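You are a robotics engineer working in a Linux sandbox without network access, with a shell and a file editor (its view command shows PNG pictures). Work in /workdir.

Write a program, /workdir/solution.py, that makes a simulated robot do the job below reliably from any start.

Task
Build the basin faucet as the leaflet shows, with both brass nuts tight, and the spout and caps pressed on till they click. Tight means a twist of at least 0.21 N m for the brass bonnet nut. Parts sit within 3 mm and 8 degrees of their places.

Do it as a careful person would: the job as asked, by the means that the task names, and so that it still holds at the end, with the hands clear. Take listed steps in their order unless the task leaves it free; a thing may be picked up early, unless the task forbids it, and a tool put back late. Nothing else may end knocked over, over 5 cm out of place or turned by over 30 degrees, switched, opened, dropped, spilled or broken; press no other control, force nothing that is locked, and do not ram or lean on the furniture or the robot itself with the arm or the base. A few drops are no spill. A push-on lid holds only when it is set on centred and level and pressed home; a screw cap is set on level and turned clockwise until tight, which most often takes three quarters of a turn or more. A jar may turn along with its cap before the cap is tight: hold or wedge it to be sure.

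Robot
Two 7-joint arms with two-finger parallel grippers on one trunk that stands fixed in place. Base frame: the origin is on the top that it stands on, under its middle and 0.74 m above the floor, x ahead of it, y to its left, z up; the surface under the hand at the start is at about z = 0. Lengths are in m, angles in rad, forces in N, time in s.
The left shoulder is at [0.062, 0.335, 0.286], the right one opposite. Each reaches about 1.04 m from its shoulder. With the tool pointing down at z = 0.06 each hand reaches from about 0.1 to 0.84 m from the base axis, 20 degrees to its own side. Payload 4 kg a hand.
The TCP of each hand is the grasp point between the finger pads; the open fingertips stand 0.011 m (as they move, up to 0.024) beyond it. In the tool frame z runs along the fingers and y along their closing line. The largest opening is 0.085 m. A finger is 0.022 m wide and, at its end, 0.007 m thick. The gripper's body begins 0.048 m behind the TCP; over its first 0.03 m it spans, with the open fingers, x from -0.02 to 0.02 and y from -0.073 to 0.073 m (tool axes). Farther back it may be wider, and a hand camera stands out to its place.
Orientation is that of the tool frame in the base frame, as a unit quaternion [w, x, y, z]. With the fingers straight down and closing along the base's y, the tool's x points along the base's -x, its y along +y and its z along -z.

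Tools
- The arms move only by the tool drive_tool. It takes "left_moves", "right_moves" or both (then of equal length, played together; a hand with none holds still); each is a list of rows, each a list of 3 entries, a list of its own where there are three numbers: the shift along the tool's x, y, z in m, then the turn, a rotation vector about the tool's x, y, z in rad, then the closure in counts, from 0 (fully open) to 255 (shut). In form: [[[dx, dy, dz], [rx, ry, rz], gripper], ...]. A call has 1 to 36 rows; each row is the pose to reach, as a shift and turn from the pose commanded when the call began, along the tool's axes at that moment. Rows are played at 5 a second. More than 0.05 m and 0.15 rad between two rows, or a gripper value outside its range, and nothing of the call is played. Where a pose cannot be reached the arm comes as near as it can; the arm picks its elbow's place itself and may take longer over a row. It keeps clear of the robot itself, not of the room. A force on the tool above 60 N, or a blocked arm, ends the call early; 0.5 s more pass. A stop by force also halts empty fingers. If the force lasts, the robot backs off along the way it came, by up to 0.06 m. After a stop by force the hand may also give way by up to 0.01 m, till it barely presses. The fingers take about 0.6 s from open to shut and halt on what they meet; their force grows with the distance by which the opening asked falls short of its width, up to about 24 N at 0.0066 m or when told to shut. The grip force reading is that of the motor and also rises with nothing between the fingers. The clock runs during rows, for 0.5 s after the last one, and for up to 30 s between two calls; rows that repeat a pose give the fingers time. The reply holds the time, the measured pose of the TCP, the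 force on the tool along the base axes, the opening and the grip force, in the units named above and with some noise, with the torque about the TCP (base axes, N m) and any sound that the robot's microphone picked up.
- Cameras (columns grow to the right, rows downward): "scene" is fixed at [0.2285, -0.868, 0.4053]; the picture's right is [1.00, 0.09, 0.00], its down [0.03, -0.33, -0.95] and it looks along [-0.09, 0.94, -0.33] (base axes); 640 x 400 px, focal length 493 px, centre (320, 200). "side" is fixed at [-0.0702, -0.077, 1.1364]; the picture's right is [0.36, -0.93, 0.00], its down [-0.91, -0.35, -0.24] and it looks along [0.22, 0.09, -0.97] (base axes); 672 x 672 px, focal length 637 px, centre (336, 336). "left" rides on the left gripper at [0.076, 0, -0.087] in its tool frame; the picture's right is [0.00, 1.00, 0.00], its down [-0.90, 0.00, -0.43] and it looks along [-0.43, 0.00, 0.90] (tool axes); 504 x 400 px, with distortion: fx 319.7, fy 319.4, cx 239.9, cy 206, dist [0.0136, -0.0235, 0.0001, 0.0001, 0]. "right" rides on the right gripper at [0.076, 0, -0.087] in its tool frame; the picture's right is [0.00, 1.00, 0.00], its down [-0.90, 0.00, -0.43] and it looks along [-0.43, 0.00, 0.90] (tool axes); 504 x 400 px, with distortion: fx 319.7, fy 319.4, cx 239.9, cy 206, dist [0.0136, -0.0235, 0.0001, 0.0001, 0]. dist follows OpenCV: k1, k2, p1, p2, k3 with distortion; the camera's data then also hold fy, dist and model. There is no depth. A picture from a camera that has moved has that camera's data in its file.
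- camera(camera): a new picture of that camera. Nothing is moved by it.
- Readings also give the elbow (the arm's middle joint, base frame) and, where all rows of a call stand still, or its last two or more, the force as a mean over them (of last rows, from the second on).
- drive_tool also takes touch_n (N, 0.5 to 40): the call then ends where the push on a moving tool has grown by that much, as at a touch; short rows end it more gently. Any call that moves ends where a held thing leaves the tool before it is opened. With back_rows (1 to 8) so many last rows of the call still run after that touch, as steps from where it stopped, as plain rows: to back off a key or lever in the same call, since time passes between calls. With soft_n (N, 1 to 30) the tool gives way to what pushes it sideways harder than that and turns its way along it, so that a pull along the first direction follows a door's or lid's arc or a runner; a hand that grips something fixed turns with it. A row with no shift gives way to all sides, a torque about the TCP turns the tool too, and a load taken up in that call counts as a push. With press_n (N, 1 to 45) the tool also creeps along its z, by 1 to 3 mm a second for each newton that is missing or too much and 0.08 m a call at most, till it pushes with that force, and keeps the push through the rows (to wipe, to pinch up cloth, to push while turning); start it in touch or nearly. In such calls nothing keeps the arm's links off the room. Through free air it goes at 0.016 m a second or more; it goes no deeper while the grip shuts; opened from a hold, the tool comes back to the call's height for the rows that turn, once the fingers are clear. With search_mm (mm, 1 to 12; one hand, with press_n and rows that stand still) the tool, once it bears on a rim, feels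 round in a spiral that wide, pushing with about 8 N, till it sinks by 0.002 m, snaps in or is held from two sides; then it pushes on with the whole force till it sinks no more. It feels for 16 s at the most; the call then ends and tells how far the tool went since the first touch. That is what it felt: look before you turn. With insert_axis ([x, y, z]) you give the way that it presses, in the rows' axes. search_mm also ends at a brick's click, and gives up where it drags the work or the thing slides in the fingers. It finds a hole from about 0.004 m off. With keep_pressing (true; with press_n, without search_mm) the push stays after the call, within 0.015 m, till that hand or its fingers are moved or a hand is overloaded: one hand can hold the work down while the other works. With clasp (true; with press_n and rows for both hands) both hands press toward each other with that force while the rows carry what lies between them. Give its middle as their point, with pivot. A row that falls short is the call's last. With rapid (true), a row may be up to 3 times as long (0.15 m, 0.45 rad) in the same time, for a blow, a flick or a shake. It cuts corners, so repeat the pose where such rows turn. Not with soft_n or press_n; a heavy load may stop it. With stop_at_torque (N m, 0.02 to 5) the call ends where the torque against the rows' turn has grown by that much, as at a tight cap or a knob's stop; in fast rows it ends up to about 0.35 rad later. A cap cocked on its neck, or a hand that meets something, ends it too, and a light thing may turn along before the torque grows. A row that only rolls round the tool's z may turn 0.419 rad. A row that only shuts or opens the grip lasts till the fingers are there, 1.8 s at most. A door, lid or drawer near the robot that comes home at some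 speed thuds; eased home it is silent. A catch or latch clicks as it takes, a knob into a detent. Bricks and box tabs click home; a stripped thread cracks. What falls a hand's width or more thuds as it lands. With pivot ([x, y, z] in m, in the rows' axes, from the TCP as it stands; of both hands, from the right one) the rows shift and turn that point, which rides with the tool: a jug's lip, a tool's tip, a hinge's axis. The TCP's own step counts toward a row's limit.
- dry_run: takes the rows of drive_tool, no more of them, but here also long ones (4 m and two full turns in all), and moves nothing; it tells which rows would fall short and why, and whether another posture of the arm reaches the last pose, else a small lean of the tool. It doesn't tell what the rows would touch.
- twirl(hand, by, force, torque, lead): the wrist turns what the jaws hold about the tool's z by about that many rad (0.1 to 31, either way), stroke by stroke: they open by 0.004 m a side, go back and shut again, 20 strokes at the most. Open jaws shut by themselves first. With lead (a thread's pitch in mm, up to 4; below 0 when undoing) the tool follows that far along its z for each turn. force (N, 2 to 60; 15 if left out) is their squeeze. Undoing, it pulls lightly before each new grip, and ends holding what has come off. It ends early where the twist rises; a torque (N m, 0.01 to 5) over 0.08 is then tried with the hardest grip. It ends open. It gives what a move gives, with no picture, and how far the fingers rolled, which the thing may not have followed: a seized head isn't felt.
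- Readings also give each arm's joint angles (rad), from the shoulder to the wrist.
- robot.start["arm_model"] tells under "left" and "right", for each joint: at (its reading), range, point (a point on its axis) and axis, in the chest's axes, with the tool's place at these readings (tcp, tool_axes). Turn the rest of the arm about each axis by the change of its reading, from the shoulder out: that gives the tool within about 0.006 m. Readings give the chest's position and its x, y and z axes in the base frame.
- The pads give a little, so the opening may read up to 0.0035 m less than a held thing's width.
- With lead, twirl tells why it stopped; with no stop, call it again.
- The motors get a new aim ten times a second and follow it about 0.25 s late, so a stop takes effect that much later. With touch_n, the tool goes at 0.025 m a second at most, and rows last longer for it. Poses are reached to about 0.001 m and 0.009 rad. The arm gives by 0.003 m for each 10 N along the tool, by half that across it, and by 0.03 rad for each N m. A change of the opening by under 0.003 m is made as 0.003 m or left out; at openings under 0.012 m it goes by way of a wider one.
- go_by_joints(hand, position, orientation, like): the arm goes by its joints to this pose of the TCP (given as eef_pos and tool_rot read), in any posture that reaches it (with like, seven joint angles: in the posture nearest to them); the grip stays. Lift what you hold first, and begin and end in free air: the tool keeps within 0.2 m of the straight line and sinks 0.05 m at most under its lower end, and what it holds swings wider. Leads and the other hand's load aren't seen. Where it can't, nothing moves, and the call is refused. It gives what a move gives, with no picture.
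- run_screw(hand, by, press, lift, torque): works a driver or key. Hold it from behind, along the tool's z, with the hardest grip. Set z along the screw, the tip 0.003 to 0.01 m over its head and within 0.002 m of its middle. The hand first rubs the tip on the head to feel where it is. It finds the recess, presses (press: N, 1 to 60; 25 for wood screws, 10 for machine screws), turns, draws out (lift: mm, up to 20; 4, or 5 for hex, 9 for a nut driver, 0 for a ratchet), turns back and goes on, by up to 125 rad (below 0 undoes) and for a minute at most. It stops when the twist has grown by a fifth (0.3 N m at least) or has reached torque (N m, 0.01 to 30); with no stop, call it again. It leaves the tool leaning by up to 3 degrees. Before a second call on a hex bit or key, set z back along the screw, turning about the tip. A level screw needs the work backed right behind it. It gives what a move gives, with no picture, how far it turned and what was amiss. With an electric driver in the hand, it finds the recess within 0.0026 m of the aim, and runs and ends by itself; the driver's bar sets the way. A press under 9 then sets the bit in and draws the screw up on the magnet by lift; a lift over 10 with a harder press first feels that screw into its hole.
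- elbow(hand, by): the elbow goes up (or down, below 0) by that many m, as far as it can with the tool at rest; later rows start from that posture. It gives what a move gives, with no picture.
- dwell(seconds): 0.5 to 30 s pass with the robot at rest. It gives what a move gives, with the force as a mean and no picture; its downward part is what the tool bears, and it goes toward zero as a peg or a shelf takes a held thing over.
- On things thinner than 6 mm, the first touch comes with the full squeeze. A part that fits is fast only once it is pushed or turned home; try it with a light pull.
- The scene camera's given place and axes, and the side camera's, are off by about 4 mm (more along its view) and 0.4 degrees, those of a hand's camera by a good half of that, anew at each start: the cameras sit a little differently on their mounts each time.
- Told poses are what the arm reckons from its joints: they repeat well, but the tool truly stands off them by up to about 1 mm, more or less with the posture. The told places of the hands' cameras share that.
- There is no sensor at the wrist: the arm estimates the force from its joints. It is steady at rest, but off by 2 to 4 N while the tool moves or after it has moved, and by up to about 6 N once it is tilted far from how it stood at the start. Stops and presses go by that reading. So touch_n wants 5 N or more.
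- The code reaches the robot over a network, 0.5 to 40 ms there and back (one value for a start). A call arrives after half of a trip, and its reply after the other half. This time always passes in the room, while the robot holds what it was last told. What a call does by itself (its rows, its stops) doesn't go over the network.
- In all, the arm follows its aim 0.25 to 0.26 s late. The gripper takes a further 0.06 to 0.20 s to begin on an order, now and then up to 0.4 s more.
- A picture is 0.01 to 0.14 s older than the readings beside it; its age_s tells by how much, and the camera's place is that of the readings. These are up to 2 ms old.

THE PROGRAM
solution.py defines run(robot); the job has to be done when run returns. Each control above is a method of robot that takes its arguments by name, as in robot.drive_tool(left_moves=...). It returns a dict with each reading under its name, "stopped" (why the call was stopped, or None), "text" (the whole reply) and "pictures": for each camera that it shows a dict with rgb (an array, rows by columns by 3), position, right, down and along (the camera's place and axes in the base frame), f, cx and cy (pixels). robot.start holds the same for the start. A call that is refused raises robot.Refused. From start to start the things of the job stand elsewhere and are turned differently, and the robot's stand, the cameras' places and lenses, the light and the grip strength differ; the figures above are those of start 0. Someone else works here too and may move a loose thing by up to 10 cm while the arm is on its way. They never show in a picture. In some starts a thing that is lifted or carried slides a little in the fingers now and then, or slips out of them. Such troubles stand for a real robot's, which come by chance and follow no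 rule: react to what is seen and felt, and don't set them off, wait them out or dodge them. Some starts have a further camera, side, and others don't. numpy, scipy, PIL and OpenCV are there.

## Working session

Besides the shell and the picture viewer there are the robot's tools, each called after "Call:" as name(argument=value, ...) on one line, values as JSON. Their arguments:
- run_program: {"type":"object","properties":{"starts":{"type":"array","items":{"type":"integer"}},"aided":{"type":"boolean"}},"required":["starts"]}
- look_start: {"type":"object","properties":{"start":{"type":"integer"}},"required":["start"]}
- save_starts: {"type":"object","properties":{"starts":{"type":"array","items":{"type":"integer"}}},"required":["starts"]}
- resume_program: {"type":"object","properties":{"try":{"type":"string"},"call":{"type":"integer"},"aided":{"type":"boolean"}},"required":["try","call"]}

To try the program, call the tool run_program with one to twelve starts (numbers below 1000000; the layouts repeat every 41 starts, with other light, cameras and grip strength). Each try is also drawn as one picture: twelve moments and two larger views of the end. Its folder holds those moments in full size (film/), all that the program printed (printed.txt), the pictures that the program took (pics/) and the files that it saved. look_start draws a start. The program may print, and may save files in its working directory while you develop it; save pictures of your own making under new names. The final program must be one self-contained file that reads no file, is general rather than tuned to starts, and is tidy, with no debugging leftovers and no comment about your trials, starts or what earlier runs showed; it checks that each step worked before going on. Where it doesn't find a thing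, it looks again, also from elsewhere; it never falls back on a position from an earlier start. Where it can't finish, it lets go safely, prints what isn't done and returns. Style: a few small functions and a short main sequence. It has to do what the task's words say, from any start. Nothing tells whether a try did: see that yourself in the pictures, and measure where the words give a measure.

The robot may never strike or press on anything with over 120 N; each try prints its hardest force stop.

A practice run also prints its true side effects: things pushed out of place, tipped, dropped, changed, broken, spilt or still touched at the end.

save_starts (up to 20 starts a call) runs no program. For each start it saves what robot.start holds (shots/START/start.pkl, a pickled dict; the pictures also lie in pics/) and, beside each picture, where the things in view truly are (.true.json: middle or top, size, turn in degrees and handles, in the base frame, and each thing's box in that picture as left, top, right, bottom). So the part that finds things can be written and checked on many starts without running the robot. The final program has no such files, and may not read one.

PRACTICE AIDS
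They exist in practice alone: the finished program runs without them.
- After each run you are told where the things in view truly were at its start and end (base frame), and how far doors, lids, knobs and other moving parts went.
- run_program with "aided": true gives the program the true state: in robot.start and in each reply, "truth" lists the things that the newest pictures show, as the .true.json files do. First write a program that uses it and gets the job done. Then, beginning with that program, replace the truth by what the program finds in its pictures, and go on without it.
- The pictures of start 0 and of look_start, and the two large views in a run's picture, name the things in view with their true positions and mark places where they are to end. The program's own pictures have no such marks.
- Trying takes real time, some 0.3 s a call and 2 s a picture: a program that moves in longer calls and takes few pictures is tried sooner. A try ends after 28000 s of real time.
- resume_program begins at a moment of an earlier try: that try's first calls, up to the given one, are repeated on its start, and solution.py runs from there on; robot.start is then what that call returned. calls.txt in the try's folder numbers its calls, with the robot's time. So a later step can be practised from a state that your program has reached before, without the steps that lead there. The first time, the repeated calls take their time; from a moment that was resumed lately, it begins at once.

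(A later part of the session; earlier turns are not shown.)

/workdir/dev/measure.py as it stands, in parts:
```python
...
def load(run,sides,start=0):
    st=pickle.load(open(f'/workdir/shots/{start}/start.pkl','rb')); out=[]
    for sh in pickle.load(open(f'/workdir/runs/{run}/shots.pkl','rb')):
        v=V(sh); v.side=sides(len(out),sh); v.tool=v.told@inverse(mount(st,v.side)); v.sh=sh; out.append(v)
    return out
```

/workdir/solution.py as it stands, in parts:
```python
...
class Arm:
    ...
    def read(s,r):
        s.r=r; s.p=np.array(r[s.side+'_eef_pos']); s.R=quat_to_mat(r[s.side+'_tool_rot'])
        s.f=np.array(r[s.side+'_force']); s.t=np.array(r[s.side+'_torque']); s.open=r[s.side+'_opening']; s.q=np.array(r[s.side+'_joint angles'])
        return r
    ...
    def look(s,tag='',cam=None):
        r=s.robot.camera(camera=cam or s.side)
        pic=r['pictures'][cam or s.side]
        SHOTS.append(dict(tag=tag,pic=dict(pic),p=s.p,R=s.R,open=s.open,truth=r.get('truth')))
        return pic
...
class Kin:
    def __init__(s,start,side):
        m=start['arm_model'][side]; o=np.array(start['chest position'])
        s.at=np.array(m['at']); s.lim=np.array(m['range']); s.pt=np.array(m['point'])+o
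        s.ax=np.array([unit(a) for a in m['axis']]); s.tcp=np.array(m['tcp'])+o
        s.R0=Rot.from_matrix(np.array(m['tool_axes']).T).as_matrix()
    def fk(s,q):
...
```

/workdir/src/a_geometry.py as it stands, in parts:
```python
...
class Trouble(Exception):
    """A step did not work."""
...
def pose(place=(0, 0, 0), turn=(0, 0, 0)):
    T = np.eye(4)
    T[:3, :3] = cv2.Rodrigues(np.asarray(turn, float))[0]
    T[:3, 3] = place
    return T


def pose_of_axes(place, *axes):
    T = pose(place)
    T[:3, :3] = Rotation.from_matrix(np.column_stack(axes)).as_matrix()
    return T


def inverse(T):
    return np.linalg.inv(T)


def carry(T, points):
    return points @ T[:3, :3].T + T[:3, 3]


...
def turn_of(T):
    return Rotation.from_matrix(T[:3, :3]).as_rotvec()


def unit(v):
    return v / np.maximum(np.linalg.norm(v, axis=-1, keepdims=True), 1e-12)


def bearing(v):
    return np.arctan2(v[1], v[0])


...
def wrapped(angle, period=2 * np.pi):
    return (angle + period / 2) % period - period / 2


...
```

```bash
cd /workdir
python - <<'EOF'
import pickle,numpy as np
for s in (0,3,17,41):
    st=pickle.load(open(f'shots/{s}/start.pkl','rb'))
    print(st['chest position'],st['chest axes'],st['left_eef_pos'],st['right_eef_pos'])
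print(st.keys()); print(st['pictures']['left'].keys()); print(st['arm_model']['left'])
EOF
cat > src/c_arm.py <<'EOF'


# ---------------------------------------------------------------- arms

REST = np.array([0, -0.2, 0, 0.9, 0, 1.2, 0])  # joint angles of an arm that is out of the way


class Arm:
    """One arm with its gripper and its camera."""

    def __init__(self, robot, side):
        self.robot, self.side, self.closure = robot, side, 0
        start, model = robot.start, robot.start["arm_model"][side]
        chest = pose_of_axes(start["chest position"], *start["chest axes"])
        self.at, self.limits = np.array(model["at"]), np.array(model["range"])
        self.pivots = carry(chest, np.array(model["point"]))
        self.axes = unit(np.array(model["axis"])) @ chest[:3, :3].T
        self.tool_at = chest @ pose_of_axes(model["tcp"], *model["tool_axes"])
        self.upright, joints = self.chain(np.zeros(7))
        self.shoulder = np.array([*joints[0, :2], joints[1, 2]])
        self.lengths = np.diff([*joints[1::2, 2], self.upright[2, 3]])
        self.signs = np.array([np.sign((turn_of(self.chain(step)[0] @ inverse(self.upright))).sum())
                               for step in 0.1 * np.eye(7)])
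        self.read(start)
        self.told_mount = inverse(self.tool) @ camera_pose(start["pictures"][side])
        self.mount = self.told_mount

    def read(self, reply):
        w, x, y, z = reply[self.side + "_tool_rot"]
        self.tool = pose(reply[self.side + "_eef_pos"], Rotation.from_quat([x, y, z, w]).as_rotvec())
        self.angles = np.array(reply[self.side + "_joint angles"])
        self.opening = reply[self.side + "_opening"]
        return reply

    def chain(self, angles):
        """The tool's pose and the places of the joints."""
        T, joints = np.eye(4), []
        for pivot, axis, angle in zip(self.pivots, self.axes, angles - self.at):
            joints.append(carry(T, pivot))
            T = T @ pose(pivot, axis * angle) @ pose(-pivot)
        return T @ self.tool_at, np.array(joints)

    def posture(self, tool):
        """Joint angles with the elbow on top that give this pose, or None."""
        upper, lower, hand = self.lengths
        wrist = tool[:3, 3] - hand * tool[:3, 2] - self.shoulder
        aside = self.upright[1, 3] - self.shoulder[1]
        out = np.sqrt(max(wrist[:2] @ wrist[:2] - aside ** 2, 1e-6))
        cosine = (out ** 2 + wrist[2] ** 2 - upper ** 2 - lower ** 2) / (2 * upper * lower)
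        if abs(cosine) > 0.98:
            return None
        heading, bend = bearing(wrist) - np.arctan2(aside, out), np.arccos(cosine)
        lean = np.arctan2(out, wrist[2]) - np.arctan2(lower * np.sin(bend), upper + lower * np.cos(bend))
        R = (inverse(pose(turn=heading * Z) @ pose(turn=(lean + bend) * Y)) @ tool)[:3, :3] @ self.upright[:3, :3].T
        roll, pitch, spin = bearing(R[:, 2]), np.arccos(np.clip(R[2, 2], -1, 1)), np.arctan2(R[2, 1], -R[2, 0])
        if abs(roll) > 2:
            roll, pitch, spin = roll + np.pi, -pitch, spin + np.pi
        angles = wrapped(np.array([heading, lean, 0, bend, roll, pitch, spin])) * self.signs
        return angles if self.leeway(angles) > 0.04 else None

    def leeway(self, angles):
        return np.minimum(angles - self.limits[:, 0], self.limits[:, 1] - angles).min()

    def swing(self, angles, tool=None):
        """Goes to a posture by the joints."""
        tool = self.chain(angles)[0] if tool is None else tool
        x, y, z, w = Rotation.from_matrix(tool[:3, :3]).as_quat()
        try:
            self.read(self.robot.go_by_joints(hand=self.side, position=tool[:3, 3].tolist(),
                                              orientation=[w, x, y, z], like=angles.tolist()))
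        except self.robot.Refused as refusal:
            raise Trouble(f"the {self.side} arm can't go there: {refusal}")

    def drive(self, rows, **options):
        return self.read(self.robot.drive_tool(**{self.side + "_moves": rows}, **options))

    def move(self, tool, step=0.03, **options):
        """Goes straight to a pose, by so many m a row."""
        change = inverse(self.tool) @ tool
        shift, turn = change[:3, 3], turn_of(change)
        count = min(int(max(np.linalg.norm(shift) / step, np.linalg.norm(turn) / 0.12)) + 1, 36)
        return self.drive([[(shift * k).tolist(), (turn * k).tolist(), self.closure]
                           for k in np.arange(1, count + 1) / count], **options)

    def stay(self, rows, **options):
        return self.drive([[[0, 0, 0], [0, 0, 0], self.closure]] * rows, **options)

    def set_fingers(self, opening):
        self.closure = int(np.clip(round((FULL_OPENING - opening) * 3000), 0, 255))
        self.stay(1)
        self.stay(2)

    def look(self):
        self.read(self.robot.dwell(seconds=0.5))
        picture = self.robot.camera(camera=self.side)["pictures"][self.side]
        return View(picture, camera_pose(picture) @ inverse(self.told_mount), self)

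    def aimed(self, eye, target, right):
        """The pose of the tool in which its camera looks from eye at target."""
        along = unit(np.subtract(target, eye))
        down = unit(np.cross(along, right))
        return pose_of_axes(eye, np.cross(down, along), down, along) @ inverse(self.mount)
EOF
cat > dev/stub.py <<'EOF'

FULL_OPENING=0.0852
def camera_pose(p): return pose_of_axes(p["position"],p["right"],p["down"],p["along"])
import pickle
SH=[]
def View(picture,tool,arm):
    SH.append(dict(pic=dict(picture),tool=tool,opening=arm.opening,side=arm.side,mount=arm.told_mount))
EOF
cat > dev/e8.py <<'EOF'
def run(robot):
    arms=[Arm(robot,'left'),Arm(robot,'right')]
    for a in arms[::-1]: a.swing(REST) if a.side=='right' else 0
    for a in arms:
        m=np.array([1,np.sign(a.shoulder[1]),1])
        for k,(eye,tg) in enumerate([((0.30,0.30),(0.15,0.47)),((0.45,0.30),(0.42,0.50)),((0.57,0.25),(0.70,0.38)),((0.57,0.08),(0.74,0.06)),((0.36,0.10),(0.24,0.10))]):
            T=a.aimed(np.array([*eye,0.52])*m,np.array([*tg,0])*m,-Y); q=a.posture(T)
            if q is None: print('none',k); continue
            a.swing(q,T); a.look()
            if np.abs(a.angles-q).max()>0.3: print(k,np.round(a.angles-q,2))
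            if k in(1,4): a.set_fingers(0.045 if k==1 else 0.02); a.look(); a.set_fingers(0.09)
        a.swing(REST)
    pickle.dump(dict(shots=SH,start={k:v for k,v in robot.start.items() if k!='pictures'}),open('shots.pkl','wb'))
EOF
cat src/a_geometry.py dev/stub.py src/c_arm.py dev/e8.py > solution.py
python - <<'EOF'
import pickle,numpy as np,sys
sys.path.insert(0,'/workdir')
from solution import *
class R: start=pickle.load(open('shots/0/start.pkl','rb'))
for side in('left','right'):
    a=Arm(R,side); print(a.lengths,a.signs,a.shoulder,np.round(a.upright,3))
    m=np.array([1,np.sign(a.shoulder[1]),1])
    for eye,tg in [((0.30,0.30),(0.15,0.47)),((0.45,0.30),(0.42,0.50)),((0.57,0.25),(0.70,0.38)),((0.57,0.08),(0.74,0.06)),((0.36,0.10),(0.24,0.10))]:
        T=a.aimed(np.array([*eye,0.52])*m,np.array([*tg,0])*m,-Y); q=a.posture(T); E=inverse(a.chain(q)[0])@T
        print(np.round(q,2),np.round(T[:3,3],2),np.round(E[:3,3],4),np.round(turn_of(E),3))
EOF
```

```text
[-0.0, 0.0002, 0.2857] [[1.0, -0.0002, 0.0], [0.0002, 1.0, 0.0], [0.0, 0.0, 1.0]] [0.5084, 0.3921, 0.3197] [0.4528, -0.0797, 0.2957]
[0.0, -0.0, 0.2858] [[1.0, 0.0, 0.0], [0.0, 1.0, 0.0], [0.0, 0.0, 1.0]] [0.3599, 0.1096, 0.3749] [0.3921, -0.2401, 0.2993]
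[0.0002, 0.0001, 0.2857] [[1.0, 0.0, 0.0], [0.0, 1.0, 0.0], [0.0, 0.0, 1.0]] [0.4051, 0.6267, 0.3073] [0.3761, 0.0115, 0.282]
[-0.0001, -0.0001, 0.2858] [[1.0, -0.0002, 0.0], [0.0002, 1.0, 0.0], [0.0, 0.0, 1.0]] [0.4611, 0.2886, 0.3192] [0.4525, -0.0839, 0.3453]
dict_keys(['stopped', 'text', 'clock', 'left_eef_pos', 'left_tool_rot', 'left_force', 'left_torque', 'left_opening', 'left_grasp_force', 'left_joint angles', 'left_elbow', 'right_eef_pos', 'right_tool_rot', 'right_force', 'right_torque', 'right_opening', 'right_grasp_force', 'right_joint angles', 'right_elbow', 'chest position', 'chest axes', 'pictures', 'arm_model'])
dict_keys(['position', 'right', 'down', 'along', 'f', 'cx', 'cy', 'fy', 'dist', 'model', 'age_s', 'rgb'])
{'at': [-0.69761, 0.47647, -1.23395, 1.53083, 0.45344, 1.45299, 2.58815], 'range': [[-3.05433, 3.05433], [-2.19911, 2.19911], [-3.05433, 3.05433], [0.03491, 2.53073], [-3.05433, 3.05433], [-2.04204, 2.04204], [-3.05433, 3.05433]], 'point': [[0.06, 0.33, -0.1283], [0.0565, 0.3341, 0.0], [0.1264, 0.401, 0.187], [0.1976, 0.4579, 0.3767], [0.3709, 0.344, 0.3553], [0.4603, 0.2885, 0.343], [0.4607, 0.2885, 0.1755]], 'axis': [[0.0, 0.0, -1.0], [-0.6424, 0.7664, 0.0], [0.3515, 0.2947, 0.8886], [0.4305, 0.792, -0.4329], [0.8447, -0.5225, -0.116], [0.5263, 0.8503, 0.0024], [0.0026, 0.0012, -1.0]], 'slides': [False, False, False, False, False, False, False], 'tcp': [0.461, 0.2887, 0.0335], 'tool_axes': [[-1.0, 0.0008, -0.0026], [0.0008, 1.0, 0.0013], [0.0026, 0.0012, -1.0]]}
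[0.42083587 0.3143777  0.30950021] [-1.  1.  1.  1.  1.  1.  1.] [0.060066   0.33018799 0.2857    ] [[-1.    -0.     0.     0.06 ]
 [ 0.    -1.     0.     0.329]
 [ 0.     0.     1.     1.33 ]
 [ 0.     0.     0.     1.   ]]
[ 0.55 -0.39  0.    1.82  0.33  1.7  -0.4 ] [0.24 0.33 0.43] [ 0.0001 -0.0001 -0.0001] [ 0. -0. -0.]
[ 0.36 -0.15  0.    1.77  0.48  1.28 -0.35] [0.41 0.34 0.42] [ 0.0002 -0.0002 -0.0001] [ 0. -0. -0.]
[ 0.36  0.07  0.    1.72  0.6   0.85 -0.62] [0.57 0.28 0.41] [ 0.0002 -0.0001 -0.0001] [ 0. -0. -0.]
[ 0.67  0.2   0.    1.6   0.61  0.79 -0.99] [0.58 0.08 0.4 ] [ 0.0003 -0.     -0.0001] [ 0. -0. -0.]
[ 0.91 -0.05  0.    1.58  0.17  1.48 -0.91] [0.31 0.1  0.42] [ 0.0002 -0.0001 -0.0001] [ 0. -0. -0.]
[0.42081577 0.31437318 0.30950013] [ 1.  1. -1.  1. -1.  1. -1.] [ 0.059934   -0.32981199  0.2857    ] [[-1.    -0.    -0.     0.06 ]
 [ 0.    -1.     0.    -0.328]
 [-0.     0.     1.     1.33 ]
 [ 0.     0.     0.     1.   ]]
[ 0.56 -0.39 -0.    1.82  0.33  1.7  -0.4 ] [ 0.24 -0.33  0.43] [ 0.0001 -0.     -0.0002] [-0.  0. -0.]
[ 0.36 -0.15 -0.    1.77  0.47  1.28 -0.35] [ 0.41 -0.34  0.42] [ 0.0002 -0.0001 -0.0002] [ 0.  0. -0.]
[ 0.36  0.06 -0.    1.72  0.6   0.85 -0.62] [ 0.57 -0.28  0.41] [ 0.0003 -0.0002 -0.0002] [ 0.  0. -0.]
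[ 0.68  0.2  -0.    1.6   0.61  0.79 -0.99] [ 0.58 -0.08  0.4 ] [ 0.0002 -0.0003 -0.0001] [ 0.  0. -0.]
[ 0.91 -0.06 -0.    1.58  0.17  1.48 -0.91] [ 0.31 -0.1   0.42] [ 0.0001 -0.0001 -0.0001] [-0.  0. -0.]
```

Call:
run_program(starts=[44,47,48,49,54,55,57,60,65,68,72,76], aided=true)

```text
start 44: the program ran to its end; ended at 74 s after 57 calls; force stops 0; side effects: none; picture: runs/016_start44/film.png
truly, at the start (base frame, m): rubber seat middle [0.503, -0.145, 0.004], turned -173.0 degrees; red valve cartridge middle [0.896, 0.148, 0.031], turned -169.0 degrees; chrome valve cover middle [0.874, 0.069, 0.021], turned 127.0 degrees; cross handle middle [0.418, 0.211, 0.01], turned -112.0 degrees; rubber seat middle [0.807, -0.116, 0.004], turned -10.0 degrees; blue valve cartridge middle [0.747, 0.05, 0.031], turned 44.0 degrees; chrome valve cover middle [0.775, -0.242, 0.021], turned 150.0 degrees; cross handle middle [0.145, -0.16, 0.01], turned -123.0 degrees; nylon bushing middle [0.41, 0.125, 0.005], turned 160.0 degrees; chrome spout collar middle [0.613, -0.102, 0.007], turned -157.0 degrees; drain lift rod middle [0.799, -0.046, 0.062], turned 174.0 degrees; brass bonnet nut middle [0.538, 0.139, 0.009], turned 74.0 degrees; red index cap middle [0.329, -0.141, 0.007], turned -110.0 degrees; brass bonnet nut middle [0.762, 0.251, 0.009], turned 47.0 degrees; blue index cap middle [0.354, -0.056, 0.007], turned 43.0 degrees; chrome spout middle [0.275, 0.032, 0.013], turned -123.0 degrees
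truly, at the end (base frame, m): rubber seat middle [0.503, -0.145, 0.004], turned -173.0 degrees; red valve cartridge middle [0.896, 0.148, 0.031], turned -169.0 degrees; chrome valve cover middle [0.874, 0.069, 0.021], turned 127.0 degrees; cross handle middle [0.418, 0.211, 0.01], turned -112.0 degrees; rubber seat middle [0.807, -0.116, 0.004], turned -10.0 degrees; blue valve cartridge middle [0.747, 0.05, 0.031], turned 44.0 degrees; chrome valve cover middle [0.775, -0.242, 0.021], turned 150.0 degrees; cross handle middle [0.145, -0.16, 0.01], turned -123.0 degrees; nylon bushing middle [0.41, 0.125, 0.005], turned 160.0 degrees; chrome spout collar middle [0.613, -0.102, 0.007], turned -157.0 degrees; drain lift rod middle [0.799, -0.046, 0.062], turned 174.0 degrees; brass bonnet nut middle [0.538, 0.139, 0.009], turned 74.0 degrees; red index cap middle [0.329, -0.141, 0.007], turned -110.0 degrees; brass bonnet nut middle [0.762, 0.251, 0.009], turned 47.0 degrees; blue index cap middle [0.354, -0.056, 0.007], turned 43.0 degrees; chrome spout middle [0.275, 0.032, 0.013], turned -123.0 degrees
0 [-0.37  0.06 -0.08 -0.32 -0.17 -0.21  0.22]

start 47: the program ran to its end; ended at 76 s after 57 calls; force stops 0; side effects: none; picture: runs/016_start47/film.png
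truly, at the start (base frame, m): rubber seat middle [0.19, -0.235, 0.004], turned 50.0 degrees; red valve cartridge middle [0.263, 0.0, 0.031], turned -175.0 degrees; chrome valve cover middle [0.111, 0.033, 0.021], turned -30.0 degrees; cross handle middle [0.082, -0.589, 0.01], turned 176.0 degrees; rubber seat middle [0.322, 0.088, 0.004], turned 165.0 degrees; blue valve cartridge middle [0.388, -0.13, 0.031], turned -48.0 degrees; chrome valve cover middle [0.09, -0.13, 0.021], turned 0.0 degrees; cross handle middle [0.463, -0.733, 0.01], turned 27.0 degrees; nylon bushing middle [0.071, -0.24, 0.005], turned -149.0 degrees; chrome spout collar middle [0.262, -0.683, 0.007], turned -41.0 degrees; drain lift rod middle [0.444, -0.056, 0.062], turned -83.0 degrees; brass bonnet nut middle [0.359, 0.193, 0.009], turned 11.0 degrees; red index cap middle [0.533, -0.552, 0.007], turned 37.0 degrees; brass bonnet nut middle [0.405, -0.2, 0.009], turned -95.0 degrees; blue index cap middle [0.207, -0.398, 0.007], turned 155.0 degrees; chrome spout middle [0.403, -0.38, 0.02], turned 0.0 degrees
truly, at the end (base frame, m): rubber seat middle [0.19, -0.235, 0.004], turned 50.0 degrees; red valve cartridge middle [0.263, 0.0, 0.031], turned -175.0 degrees; chrome valve cover middle [0.111, 0.033, 0.021], turned -30.0 degrees; cross handle middle [0.082, -0.589, 0.01], turned 176.0 degrees; rubber seat middle [0.322, 0.088, 0.004], turned 165.0 degrees; blue valve cartridge middle [0.388, -0.13, 0.031], turned -48.0 degrees; chrome valve cover middle [0.09, -0.13, 0.021], turned 0.0 degrees; cross handle middle [0.463, -0.733, 0.01], turned 27.0 degrees; nylon bushing middle [0.071, -0.24, 0.005], turned -149.0 degrees; chrome spout collar middle [0.262, -0.683, 0.007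], turned -41.0 degrees; drain lift rod middle [0.444, -0.056, 0.062], turned -83.0 degrees; brass bonnet nut middle [0.359, 0.193, 0.009], turned 11.0 degrees; red index cap middle [0.533, -0.552, 0.007], turned 37.0 degrees; brass bonnet nut middle [0.405, -0.2, 0.009], turned -95.0 degrees; blue index cap middle [0.207, -0.398, 0.007], turned 155.0 degrees; chrome spout middle [0.403, -0.38, 0.02], turned 0.0 degrees

start 48: the program ran to its end; ended at 77 s after 57 calls; force stops 0; side effects: none; picture: runs/016_start48/film.png
truly, at the start (base frame, m): rubber seat middle [0.171, 0.288, 0.004], turned -160.0 degrees; red valve cartridge middle [0.132, 0.033, 0.031], turned -80.0 degrees; chrome valve cover middle [0.279, 0.38, 0.021], turned -42.0 degrees; cross handle middle [0.296, -0.376, 0.01], turned -66.0 degrees; rubber seat middle [0.42, 0.117, 0.004], turned 134.0 degrees; blue valve cartridge middle [0.083, 0.14, 0.031], turned -74.0 degrees; chrome valve cover middle [0.319, 0.18, 0.021], turned -130.0 degrees; cross handle middle [0.331, -0.266, 0.01], turned -143.0 degrees; nylon bushing middle [0.209, -0.398, 0.005], turned -124.0 degrees; chrome spout collar middle [0.428, -0.127, 0.007], turned 41.0 degrees; drain lift rod middle [0.411, 0.204, 0.062], turned -83.0 degrees; brass bonnet nut middle [0.455, 0.395, 0.009], turned -75.0 degrees; red index cap middle [0.145, -0.255, 0.007], turned 120.0 degrees; brass bonnet nut middle [0.239, -0.028, 0.009], turned 82.0 degrees; blue index cap middle [0.494, -0.44, 0.007], turned -9.0 degrees; chrome spout middle [0.484, -0.322, 0.018], turned -4.0 degrees
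truly, at the end (base frame, m): rubber seat middle [0.171, 0.288, 0.004], turned -160.0 degrees; red valve cartridge middle [0.132, 0.033, 0.031], turned -80.0 degrees; chrome valve cover middle [0.279, 0.38, 0.021], turned -42.0 degrees; cross handle middle [0.296, -0.376, 0.01], turned -66.0 degrees; rubber seat middle [0.42, 0.117, 0.004], turned 134.0 degrees; blue valve cartridge middle [0.083, 0.14, 0.031], turned -74.0 degrees; chrome valve cover middle [0.319, 0.18, 0.021], turned -130.0 degrees; cross handle middle [0.331, -0.266, 0.01], turned -143.0 degrees; nylon bushing middle [0.209, -0.398, 0.005], turned -124.0 degrees; chrome spout collar middle [0.428, -0.127, 0.007], turned 41.0 degrees; drain lift rod middle [0.411, 0.204, 0.062], turned -83.0 degrees; brass bonnet nut middle [0.455, 0.395, 0.009], turned -75.0 degrees; red index cap middle [0.145, -0.255, 0.007], turned 120.0 degrees; brass bonnet nut middle [0.239, -0.028, 0.009], turned 82.0 degrees; blue index cap middle [0.494, -0.44, 0.007], turned -9.0 degrees; chrome spout middle [0.484, -0.322, 0.018], turned -4.0 degrees

start 49: the program ran to its end; ended at 72 s after 57 calls; force stops 0; side effects: none; picture: runs/016_start49/film.png
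truly, at the start (base frame, m): rubber seat middle [0.176, 0.238, 0.004], turned 25.0 degrees; red valve cartridge middle [0.305, 0.585, 0.031], turned 76.0 degrees; chrome valve cover middle [0.252, 0.365, 0.021], turned -31.0 degrees; cross handle middle [0.136, 0.122, 0.01], turned 158.0 degrees; rubber seat middle [0.303, 0.521, 0.004], turned -35.0 degrees; blue valve cartridge middle [0.469, 0.332, 0.031], turned -151.0 degrees; chrome valve cover middle [0.448, 0.262, 0.021], turned -10.0 degrees; cross handle middle [0.272, -0.075, 0.01], turned -118.0 degrees; nylon bushing middle [0.421, -0.044, 0.005], turned -26.0 degrees; chrome spout collar middle [0.544, -0.212, 0.007], turned -63.0 degrees; drain lift rod middle [0.368, 0.419, 0.062], turned -93.0 degrees; brass bonnet nut middle [0.12, 0.422, 0.009], turned -55.0 degrees; red index cap middle [0.432, 0.047, 0.007], turned -4.0 degrees; brass bonnet nut middle [0.534, 0.5, 0.009], turned -12.0 degrees; blue index cap middle [0.346, -0.278, 0.007], turned 16.0 degrees; chrome spout middle [0.413, 0.069, 0.017], turned 145.0 degrees
truly, at the end (base frame, m): rubber seat middle [0.176, 0.238, 0.004], turned 25.0 degrees; red valve cartridge middle [0.305, 0.585, 0.031], turned 76.0 degrees; chrome valve cover middle [0.252, 0.365, 0.021], turned -31.0 degrees; cross handle middle [0.136, 0.122, 0.01], turned 158.0 degrees; rubber seat middle [0.303, 0.521, 0.004], turned -35.0 degrees; blue valve cartridge middle [0.469, 0.332, 0.031], turned -151.0 degrees; chrome valve cover middle [0.448, 0.262, 0.021], turned -10.0 degrees; cross handle middle [0.272, -0.075, 0.01], turned -118.0 degrees; nylon bushing middle [0.421, -0.044, 0.005], turned -26.0 degrees; chrome spout collar middle [0.544, -0.212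, 0.007], turned -63.0 degrees; drain lift rod middle [0.368, 0.419, 0.062], turned -93.0 degrees; brass bonnet nut middle [0.12, 0.422, 0.009], turned -55.0 degrees; red index cap middle [0.432, 0.047, 0.007], turned -4.0 degrees; brass bonnet nut middle [0.534, 0.5, 0.009], turned -12.0 degrees; blue index cap middle [0.346, -0.278, 0.007], turned 16.0 degrees; chrome spout middle [0.413, 0.069, 0.017], turned 145.0 degrees

start 54: the program ran to its end; ended at 71 s after 57 calls; force stops 0; side effects: none; picture: runs/016_start54/film.png
truly, at the start (base frame, m): rubber seat middle [0.671, -0.034, 0.004], turned -6.0 degrees; red valve cartridge middle [0.623, -0.071, 0.031], turned -94.0 degrees; chrome valve cover middle [0.559, -0.071, 0.021], turned 158.0 degrees; cross handle middle [0.129, 0.236, 0.01], turned -40.0 degrees; rubber seat middle [0.646, 0.137, 0.004], turned -174.0 degrees; blue valve cartridge middle [0.604, 0.193, 0.031], turned -144.0 degrees; chrome valve cover middle [0.805, 0.103, 0.021], turned -1.0 degrees; cross handle middle [0.424, 0.255, 0.01], turned 72.0 degrees; nylon bushing middle [0.431, 0.167, 0.005], turned 176.0 degrees; chrome spout collar middle [0.472, -0.109, 0.007], turned 165.0 degrees; drain lift rod middle [0.752, -0.063, 0.062], turned -172.0 degrees; brass bonnet nut middle [0.793, 0.289, 0.009], turned -137.0 degrees; red index cap middle [0.131, 0.114, 0.007], turned -120.0 degrees; brass bonnet nut middle [0.92, 0.25, 0.009], turned 78.0 degrees; blue index cap middle [0.234, 0.096, 0.007], turned 79.0 degrees; chrome spout middle [0.337, 0.279, 0.013], turned -79.0 degrees
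truly, at the end (base frame, m): rubber seat middle [0.671, -0.034, 0.004], turned -6.0 degrees; red valve cartridge middle [0.623, -0.071, 0.031], turned -94.0 degrees; chrome valve cover middle [0.559, -0.071, 0.021], turned 158.0 degrees; cross handle middle [0.129, 0.236, 0.01], turned -40.0 degrees; rubber seat middle [0.646, 0.137, 0.004], turned -174.0 degrees; blue valve cartridge middle [0.604, 0.193, 0.031], turned -144.0 degrees; chrome valve cover middle [0.805, 0.103, 0.021], turned -1.0 degrees; cross handle middle [0.424, 0.255, 0.01], turned 72.0 degrees; nylon bushing middle [0.431, 0.167, 0.005], turned 176.0 degrees; chrome spout collar middle [0.472, -0.109, 0.007], turned 165.0 degrees; drain lift rod middle [0.752, -0.063, 0.062], turned -172.0 degrees; brass bonnet nut middle [0.793, 0.289, 0.009], turned -137.0 degrees; red index cap middle [0.131, 0.114, 0.007], turned -120.0 degrees; brass bonnet nut middle [0.92, 0.25, 0.009], turned 78.0 degrees; blue index cap middle [0.234, 0.096, 0.007], turned 79.0 degrees; chrome spout middle [0.337, 0.279, 0.013], turned -79.0 degrees
0 [-0.23  0.07 -0.01 -0.33 -0.12 -0.2   0.16]

start 55: the program ran to its end; ended at 74 s after 57 calls; force stops 0; side effects: none; picture: runs/016_start55/film.png
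truly, at the start (base frame, m): rubber seat middle [0.606, -0.075, 0.004], turned -130.0 degrees; red valve cartridge middle [0.544, 0.273, 0.031], turned 23.0 degrees; chrome valve cover middle [0.759, 0.021, 0.021], turned -180.0 degrees; cross handle middle [0.137, 0.18, 0.01], turned -139.0 degrees; rubber seat middle [0.74, 0.151, 0.004], turned 62.0 degrees; blue valve cartridge middle [0.663, 0.105, 0.01], turned -39.0 degrees; chrome valve cover middle [0.995, 0.166, 0.021], turned 95.0 degrees; cross handle middle [0.03, -0.148, 0.01], turned 71.0 degrees; nylon bushing middle [0.399, -0.103, 0.005], turned 123.0 degrees; chrome spout collar middle [0.342, -0.055, 0.007], turned 86.0 degrees; drain lift rod middle [0.776, -0.122, 0.062], turned -161.0 degrees; brass bonnet nut middle [0.628, 0.282, 0.009], turned -161.0 degrees; red index cap middle [0.347, 0.247, 0.007], turned 21.0 degrees; brass bonnet nut middle [0.911, 0.127, 0.009], turned -56.0 degrees; blue index cap middle [0.463, -0.127, 0.007], turned -99.0 degrees; chrome spout middle [0.383, 0.27, 0.013], turned 155.0 degrees
truly, at the end (base frame, m): rubber seat middle [0.606, -0.075, 0.004], turned -130.0 degrees; red valve cartridge middle [0.544, 0.273, 0.031], turned 23.0 degrees; chrome valve cover middle [0.759, 0.021, 0.021], turned -180.0 degrees; cross handle middle [0.137, 0.18, 0.01], turned -139.0 degrees; rubber seat middle [0.74, 0.151, 0.004], turned 62.0 degrees; blue valve cartridge middle [0.663, 0.105, 0.01], turned -39.0 degrees; chrome valve cover middle [0.995, 0.166, 0.021], turned 95.0 degrees; cross handle middle [0.03, -0.148, 0.01], turned 71.0 degrees; nylon bushing middle [0.399, -0.103, 0.005], turned 123.0 degrees; chrome spout collar middle [0.342, -0.055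, 0.007], turned 86.0 degrees; drain lift rod middle [0.776, -0.122, 0.062], turned -161.0 degrees; brass bonnet nut middle [0.628, 0.282, 0.009], turned -161.0 degrees; red index cap middle [0.347, 0.247, 0.007], turned 21.0 degrees; brass bonnet nut middle [0.911, 0.127, 0.009], turned -56.0 degrees; blue index cap middle [0.463, -0.127, 0.007], turned -99.0 degrees; chrome spout middle [0.383, 0.27, 0.013], turned 155.0 degrees
0 [-0.33  0.06 -0.07 -0.3  -0.15 -0.2   0.19]

start 57: the program ran to its end; ended at 76 s after 57 calls; force stops 0; side effects: none; picture: runs/016_start57/film.png
truly, at the start (base frame, m): rubber seat middle [0.403, -0.129, 0.004], turned 13.0 degrees; red valve cartridge middle [0.364, 0.24, 0.031], turned 103.0 degrees; chrome valve cover middle [0.311, 0.097, 0.021], turned 95.0 degrees; cross handle middle [0.53, -0.449, 0.01], turned -35.0 degrees; rubber seat middle [0.215, -0.152, 0.004], turned -150.0 degrees; blue valve cartridge middle [0.385, 0.062, 0.031], turned 39.0 degrees; chrome valve cover middle [0.099, 0.158, 0.021], turned -121.0 degrees; cross handle middle [0.224, -0.64, 0.01], turned 163.0 degrees; nylon bushing middle [0.422, -0.054, 0.005], turned -1.0 degrees; chrome spout collar middle [0.306, -0.335, 0.007], turned -67.0 degrees; drain lift rod middle [0.493, 0.123, 0.062], turned -90.0 degrees; brass bonnet nut middle [0.226, 0.308, 0.009], turned -86.0 degrees; red index cap middle [0.154, -0.555, 0.007], turned 123.0 degrees; brass bonnet nut middle [0.213, -0.058, 0.009], turned -1.0 degrees; blue index cap middle [0.47, -0.3, 0.007], turned 96.0 degrees; chrome spout middle [0.381, -0.29, 0.016], turned 13.0 degrees
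truly, at the end (base frame, m): rubber seat middle [0.403, -0.129, 0.004], turned 13.0 degrees; red valve cartridge middle [0.364, 0.24, 0.031], turned 103.0 degrees; chrome valve cover middle [0.311, 0.097, 0.021], turned 95.0 degrees; cross handle middle [0.53, -0.449, 0.01], turned -35.0 degrees; rubber seat middle [0.215, -0.152, 0.004], turned -150.0 degrees; blue valve cartridge middle [0.385, 0.062, 0.031], turned 39.0 degrees; chrome valve cover middle [0.099, 0.158, 0.021], turned -121.0 degrees; cross handle middle [0.224, -0.64, 0.01], turned 163.0 degrees; nylon bushing middle [0.422, -0.054, 0.005], turned -1.0 degrees; chrome spout collar middle [0.306, -0.335, 0.007], turned -67.0 degrees; drain lift rod middle [0.493, 0.123, 0.062], turned -90.0 degrees; brass bonnet nut middle [0.226, 0.308, 0.009], turned -86.0 degrees; red index cap middle [0.154, -0.555, 0.007], turned 123.0 degrees; brass bonnet nut middle [0.213, -0.058, 0.009], turned -1.0 degrees; blue index cap middle [0.47, -0.3, 0.007], turned 96.0 degrees; chrome spout middle [0.381, -0.29, 0.016], turned 13.0 degrees

start 60: the program ran to its end; ended at 75 s after 57 calls; force stops 0; side effects: none; picture: runs/016_start60/film.png
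truly, at the start (base frame, m): rubber seat middle [0.216, -0.044, 0.004], turned -134.0 degrees; red valve cartridge middle [0.353, 0.038, 0.031], turned -149.0 degrees; chrome valve cover middle [0.29, 0.118, 0.021], turned -73.0 degrees; cross handle middle [0.277, -0.459, 0.01], turned -87.0 degrees; rubber seat middle [0.414, -0.107, 0.004], turned -35.0 degrees; blue valve cartridge middle [0.11, 0.006, 0.031], turned -156.0 degrees; chrome valve cover middle [0.11, 0.221, 0.021], turned -150.0 degrees; cross handle middle [0.275, -0.654, 0.01], turned 88.0 degrees; nylon bushing middle [0.149, -0.539, 0.005], turned 140.0 degrees; chrome spout collar middle [0.222, -0.384, 0.007], turned -163.0 degrees; drain lift rod middle [0.464, 0.13, 0.062], turned -82.0 degrees; brass bonnet nut middle [0.237, 0.316, 0.009], turned -101.0 degrees; red index cap middle [0.196, -0.277, 0.007], turned -87.0 degrees; brass bonnet nut middle [0.373, 0.19, 0.009], turned 132.0 degrees; blue index cap middle [0.411, -0.195, 0.007], turned -178.0 degrees; chrome spout middle [0.466, -0.445, 0.019], turned -12.0 degrees
truly, at the end (base frame, m): rubber seat middle [0.216, -0.044, 0.004], turned -134.0 degrees; red valve cartridge middle [0.353, 0.038, 0.031], turned -149.0 degrees; chrome valve cover middle [0.29, 0.118, 0.021], turned -73.0 degrees; cross handle middle [0.277, -0.459, 0.01], turned -87.0 degrees; rubber seat middle [0.414, -0.107, 0.004], turned -35.0 degrees; blue valve cartridge middle [0.11, 0.006, 0.031], turned -156.0 degrees; chrome valve cover middle [0.11, 0.221, 0.021], turned -150.0 degrees; cross handle middle [0.275, -0.654, 0.01], turned 88.0 degrees; nylon bushing middle [0.149, -0.539, 0.005], turned 140.0 degrees; chrome spout collar middle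 [0.222, -0.384, 0.007], turned -163.0 degrees; drain lift rod middle [0.464, 0.13, 0.062], turned -82.0 degrees; brass bonnet nut middle [0.237, 0.316, 0.009], turned -101.0 degrees; red index cap middle [0.196, -0.277, 0.007], turned -87.0 degrees; brass bonnet nut middle [0.373, 0.19, 0.009], turned 132.0 degrees; blue index cap middle [0.411, -0.195, 0.007], turned -178.0 degrees; chrome spout middle [0.466, -0.445, 0.019], turned -12.0 degrees

start 65: the program ran to its end; ended at 75 s after 57 calls; force stops 0; side effects: none; picture: runs/016_start65/film.png
truly, at the start (base frame, m): rubber seat middle [0.423, 0.081, 0.004], turned 100.0 degrees; red valve cartridge middle [0.492, -0.03, 0.031], turned 155.0 degrees; chrome valve cover middle [0.409, 0.208, 0.021], turned 93.0 degrees; cross handle middle [0.216, -0.294, 0.01], turned -71.0 degrees; rubber seat middle [0.166, 0.075, 0.004], turned -66.0 degrees; blue valve cartridge middle [0.359, 0.527, 0.031], turned -172.0 degrees; chrome valve cover middle [0.253, 0.446, 0.021], turned -108.0 degrees; cross handle middle [0.143, -0.163, 0.01], turned -4.0 degrees; nylon bushing middle [0.47, 0.082, 0.005], turned 58.0 degrees; chrome spout collar middle [0.364, -0.375, 0.007], turned -96.0 degrees; drain lift rod middle [0.414, 0.283, 0.062], turned -100.0 degrees; brass bonnet nut middle [0.178, 0.401, 0.009], turned -40.0 degrees; red index cap middle [0.126, -0.085, 0.007], turned 110.0 degrees; brass bonnet nut middle [0.268, 0.272, 0.009], turned 166.0 degrees; blue index cap middle [0.355, -0.297, 0.007], turned 26.0 degrees; chrome spout middle [0.499, -0.227, 0.018], turned 38.0 degrees
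truly, at the end (base frame, m): rubber seat middle [0.423, 0.081, 0.004], turned 100.0 degrees; red valve cartridge middle [0.492, -0.03, 0.031], turned 155.0 degrees; chrome valve cover middle [0.409, 0.208, 0.021], turned 93.0 degrees; cross handle middle [0.216, -0.294, 0.01], turned -71.0 degrees; rubber seat middle [0.166, 0.075, 0.004], turned -66.0 degrees; blue valve cartridge middle [0.359, 0.527, 0.031], turned -172.0 degrees; chrome valve cover middle [0.253, 0.446, 0.021], turned -108.0 degrees; cross handle middle [0.143, -0.163, 0.01], turned -4.0 degrees; nylon bushing middle [0.47, 0.082, 0.005], turned 58.0 degrees; chrome spout collar middle [0.364, -0.375, 0.007], turned -96.0 degrees; drain lift rod middle [0.414, 0.283, 0.062], turned -100.0 degrees; brass bonnet nut middle [0.178, 0.401, 0.009], turned -40.0 degrees; red index cap middle [0.126, -0.085, 0.007], turned 110.0 degrees; brass bonnet nut middle [0.268, 0.272, 0.009], turned 166.0 degrees; blue index cap middle [0.355, -0.297, 0.007], turned 26.0 degrees; chrome spout middle [0.499, -0.227, 0.018], turned 38.0 degrees

start 68: the program ran to its end; ended at 75 s after 57 calls; force stops 0; side effects: none; picture: runs/016_start68/film.png
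truly, at the start (base frame, m): rubber seat middle [0.542, -0.04, 0.004], turned -174.0 degrees; red valve cartridge middle [0.567, 0.143, 0.031], turned 161.0 degrees; chrome valve cover middle [0.648, -0.093, 0.021], turned 70.0 degrees; cross handle middle [0.494, 0.197, 0.01], turned 76.0 degrees; rubber seat middle [0.698, 0.051, 0.004], turned -38.0 degrees; blue valve cartridge middle [0.713, 0.167, 0.031], turned 155.0 degrees; chrome valve cover middle [0.845, 0.209, 0.021], turned -11.0 degrees; cross handle middle [0.159, 0.019, 0.01], turned 52.0 degrees; nylon bushing middle [0.031, 0.12, 0.005], turned 74.0 degrees; chrome spout collar middle [0.487, -0.073, 0.007], turned 175.0 degrees; drain lift rod middle [0.767, -0.117, 0.062], turned -178.0 degrees; brass bonnet nut middle [0.459, 0.125, 0.009], turned 90.0 degrees; red index cap middle [0.399, 0.136, 0.007], turned -112.0 degrees; brass bonnet nut middle [0.841, 0.057, 0.009], turned -101.0 degrees; blue index cap middle [0.131, -0.195, 0.007], turned -85.0 degrees; chrome spout middle [0.26, 0.165, 0.013], turned -43.0 degrees
truly, at the end (base frame, m): rubber seat middle [0.542, -0.04, 0.004], turned -174.0 degrees; red valve cartridge middle [0.567, 0.143, 0.031], turned 161.0 degrees; chrome valve cover middle [0.648, -0.093, 0.021], turned 70.0 degrees; cross handle middle [0.494, 0.197, 0.01], turned 76.0 degrees; rubber seat middle [0.698, 0.051, 0.004], turned -38.0 degrees; blue valve cartridge middle [0.713, 0.167, 0.031], turned 155.0 degrees; chrome valve cover middle [0.845, 0.209, 0.021], turned -11.0 degrees; cross handle middle [0.159, 0.019, 0.01], turned 52.0 degrees; nylon bushing middle [0.031, 0.12, 0.005], turned 74.0 degrees; chrome spout collar middle [0.487, -0.073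, 0.007], turned 175.0 degrees; drain lift rod middle [0.767, -0.117, 0.062], turned -178.0 degrees; brass bonnet nut middle [0.459, 0.125, 0.009], turned 90.0 degrees; red index cap middle [0.399, 0.136, 0.007], turned -112.0 degrees; brass bonnet nut middle [0.841, 0.057, 0.009], turned -101.0 degrees; blue index cap middle [0.131, -0.195, 0.007], turned -85.0 degrees; chrome spout middle [0.26, 0.165, 0.013], turned -43.0 degrees
0 [-0.36  0.06 -0.08 -0.32 -0.17 -0.21  0.21]

start 72: the program ran to its end; ended at 77 s after 57 calls; force stops 0; side effects: none; picture: runs/016_start72/film.png
truly, at the start (base frame, m): rubber seat middle [0.174, 0.343, 0.004], turned -95.0 degrees; red valve cartridge middle [0.515, 0.387, 0.031], turned 52.0 degrees; chrome valve cover middle [0.172, 0.034, 0.021], turned 20.0 degrees; cross handle middle [0.291, -0.247, 0.01], turned 129.0 degrees; rubber seat middle [0.404, 0.18, 0.004], turned 1.0 degrees; blue valve cartridge middle [0.322, 0.37, 0.031], turned 28.0 degrees; chrome valve cover middle [0.294, 0.279, 0.021], turned 71.0 degrees; cross handle middle [0.196, -0.125, 0.01], turned -8.0 degrees; nylon bushing middle [0.368, -0.424, 0.005], turned -121.0 degrees; chrome spout collar middle [0.434, 0.053, 0.007], turned -151.0 degrees; drain lift rod middle [0.414, 0.284, 0.062], turned -91.0 degrees; brass bonnet nut middle [0.222, 0.156, 0.009], turned -179.0 degrees; red index cap middle [0.342, -0.122, 0.007], turned 44.0 degrees; brass bonnet nut middle [0.069, 0.203, 0.009], turned 133.0 degrees; blue index cap middle [0.409, -0.033, 0.007], turned -129.0 degrees; chrome spout middle [0.466, -0.261, 0.022], turned -1.0 degrees
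truly, at the end (base frame, m): rubber seat middle [0.174, 0.343, 0.004], turned -95.0 degrees; red valve cartridge middle [0.515, 0.387, 0.031], turned 52.0 degrees; chrome valve cover middle [0.172, 0.034, 0.021], turned 20.0 degrees; cross handle middle [0.291, -0.247, 0.01], turned 129.0 degrees; rubber seat middle [0.404, 0.18, 0.004], turned 1.0 degrees; blue valve cartridge middle [0.322, 0.37, 0.031], turned 28.0 degrees; chrome valve cover middle [0.294, 0.279, 0.021], turned 71.0 degrees; cross handle middle [0.196, -0.125, 0.01], turned -8.0 degrees; nylon bushing middle [0.368, -0.424, 0.005], turned -121.0 degrees; chrome spout collar middle [0.434, 0.053, 0.007], turned -151.0 degrees; drain lift rod middle [0.414, 0.284, 0.062], turned -91.0 degrees; brass bonnet nut middle [0.222, 0.156, 0.009], turned -179.0 degrees; red index cap middle [0.342, -0.122, 0.007], turned 44.0 degrees; brass bonnet nut middle [0.069, 0.203, 0.009], turned 133.0 degrees; blue index cap middle [0.409, -0.033, 0.007], turned -129.0 degrees; chrome spout middle [0.466, -0.261, 0.022], turned -1.0 degrees

start 76: the program ran to its end; ended at 75 s after 57 calls; force stops 0; side effects: none; picture: runs/016_start76/film.png
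truly, at the start (base frame, m): rubber seat middle [0.713, 0.162, 0.004], turned 76.0 degrees; red valve cartridge middle [0.562, -0.051, 0.031], turned 91.0 degrees; chrome valve cover middle [0.875, -0.179, 0.021], turned -120.0 degrees; cross handle middle [0.041, 0.13, 0.01], turned 0.0 degrees; rubber seat middle [0.484, 0.158, 0.004], turned 63.0 degrees; blue valve cartridge middle [0.949, -0.166, 0.031], turned -173.0 degrees; chrome valve cover middle [0.987, 0.104, 0.021], turned -68.0 degrees; cross handle middle [0.189, 0.225, 0.01], turned 173.0 degrees; nylon bushing middle [0.313, -0.115, 0.005], turned -102.0 degrees; chrome spout collar middle [0.401, 0.143, 0.007], turned -68.0 degrees; drain lift rod middle [0.739, -0.057, 0.062], turned -172.0 degrees; brass bonnet nut middle [0.633, 0.264, 0.009], turned -154.0 degrees; red index cap middle [0.404, 0.203, 0.007], turned -164.0 degrees; brass bonnet nut middle [0.646, -0.109, 0.009], turned -61.0 degrees; blue index cap middle [0.356, -0.056, 0.007], turned -147.0 degrees; chrome spout middle [0.134, -0.141, 0.016], turned -128.0 degrees
truly, at the end (base frame, m): rubber seat middle [0.713, 0.162, 0.004], turned 76.0 degrees; red valve cartridge middle [0.562, -0.051, 0.031], turned 91.0 degrees; chrome valve cover middle [0.875, -0.179, 0.021], turned -120.0 degrees; cross handle middle [0.041, 0.13, 0.01], turned 0.0 degrees; rubber seat middle [0.484, 0.158, 0.004], turned 63.0 degrees; blue valve cartridge middle [0.949, -0.166, 0.031], turned -173.0 degrees; chrome valve cover middle [0.987, 0.104, 0.021], turned -68.0 degrees; cross handle middle [0.189, 0.225, 0.01], turned 173.0 degrees; nylon bushing middle [0.313, -0.115, 0.005], turned -102.0 degrees; chrome spout collar middle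 [0.401, 0.143, 0.007], turned -68.0 degrees; drain lift rod middle [0.739, -0.057, 0.062], turned -172.0 degrees; brass bonnet nut middle [0.633, 0.264, 0.009], turned -154.0 degrees; red index cap middle [0.404, 0.203, 0.007], turned -164.0 degrees; brass bonnet nut middle [0.646, -0.109, 0.009], turned -61.0 degrees; blue index cap middle [0.356, -0.056, 0.007], turned -147.0 degrees; chrome spout middle [0.134, -0.141, 0.016], turned -128.0 degrees
0 [-0.36  0.06 -0.08 -0.32 -0.16 -0.2   0.2 ]
```

```bash
cd /workdir
python - <<'EOF'
import pickle,numpy as np,cv2
np.set_printoptions(precision=3,suppress=True)
for s in (44,47):
    D=pickle.load(open(f'runs/016_start{s}/shots.pkl','rb'))
    print(s,[x['tool'][:3,3] for x in D['shots']][::7])
print(open('runs/016_start44/calls.txt').read()[:300])
D=pickle.load(open(f'runs/016_start55/shots.pkl','rb'))['shots']
ims=[cv2.resize(x['pic']['rgb'][:,:,::-1],None,fx=.6,fy=.6,interpolation=cv2.INTER_AREA) for i,x in enumerate(D) if i%7 not in(1,6)]
cv2.imwrite('out/a.png',np.vstack([np.hstack(ims[:5]),np.hstack(ims[5:])]))
EOF
```

```text
44 [array([0.24 , 0.337, 0.426]), array([ 0.353, -0.289,  0.535])]
47 [array([0.25 , 0.332, 0.426]), array([ 0.242, -0.331,  0.427])]
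1 8.1 s go_by_joints
2 16.8 s go_by_joints
3 17.8 s dwell
4 17.8 s camera
5 19.7 s go_by_joints
6 20.8 s dwell
7 20.8 s camera
8 21.9 s drive_tool
9 22.8 s drive_tool
10 23.8 s dwell
11 23.8 s camera
12 24.9 s drive_tool
13 25.9 s drive_tool
14 27.8 s go_by_joints
15 28.8 s dwell
16 28.8 s camera
17
```

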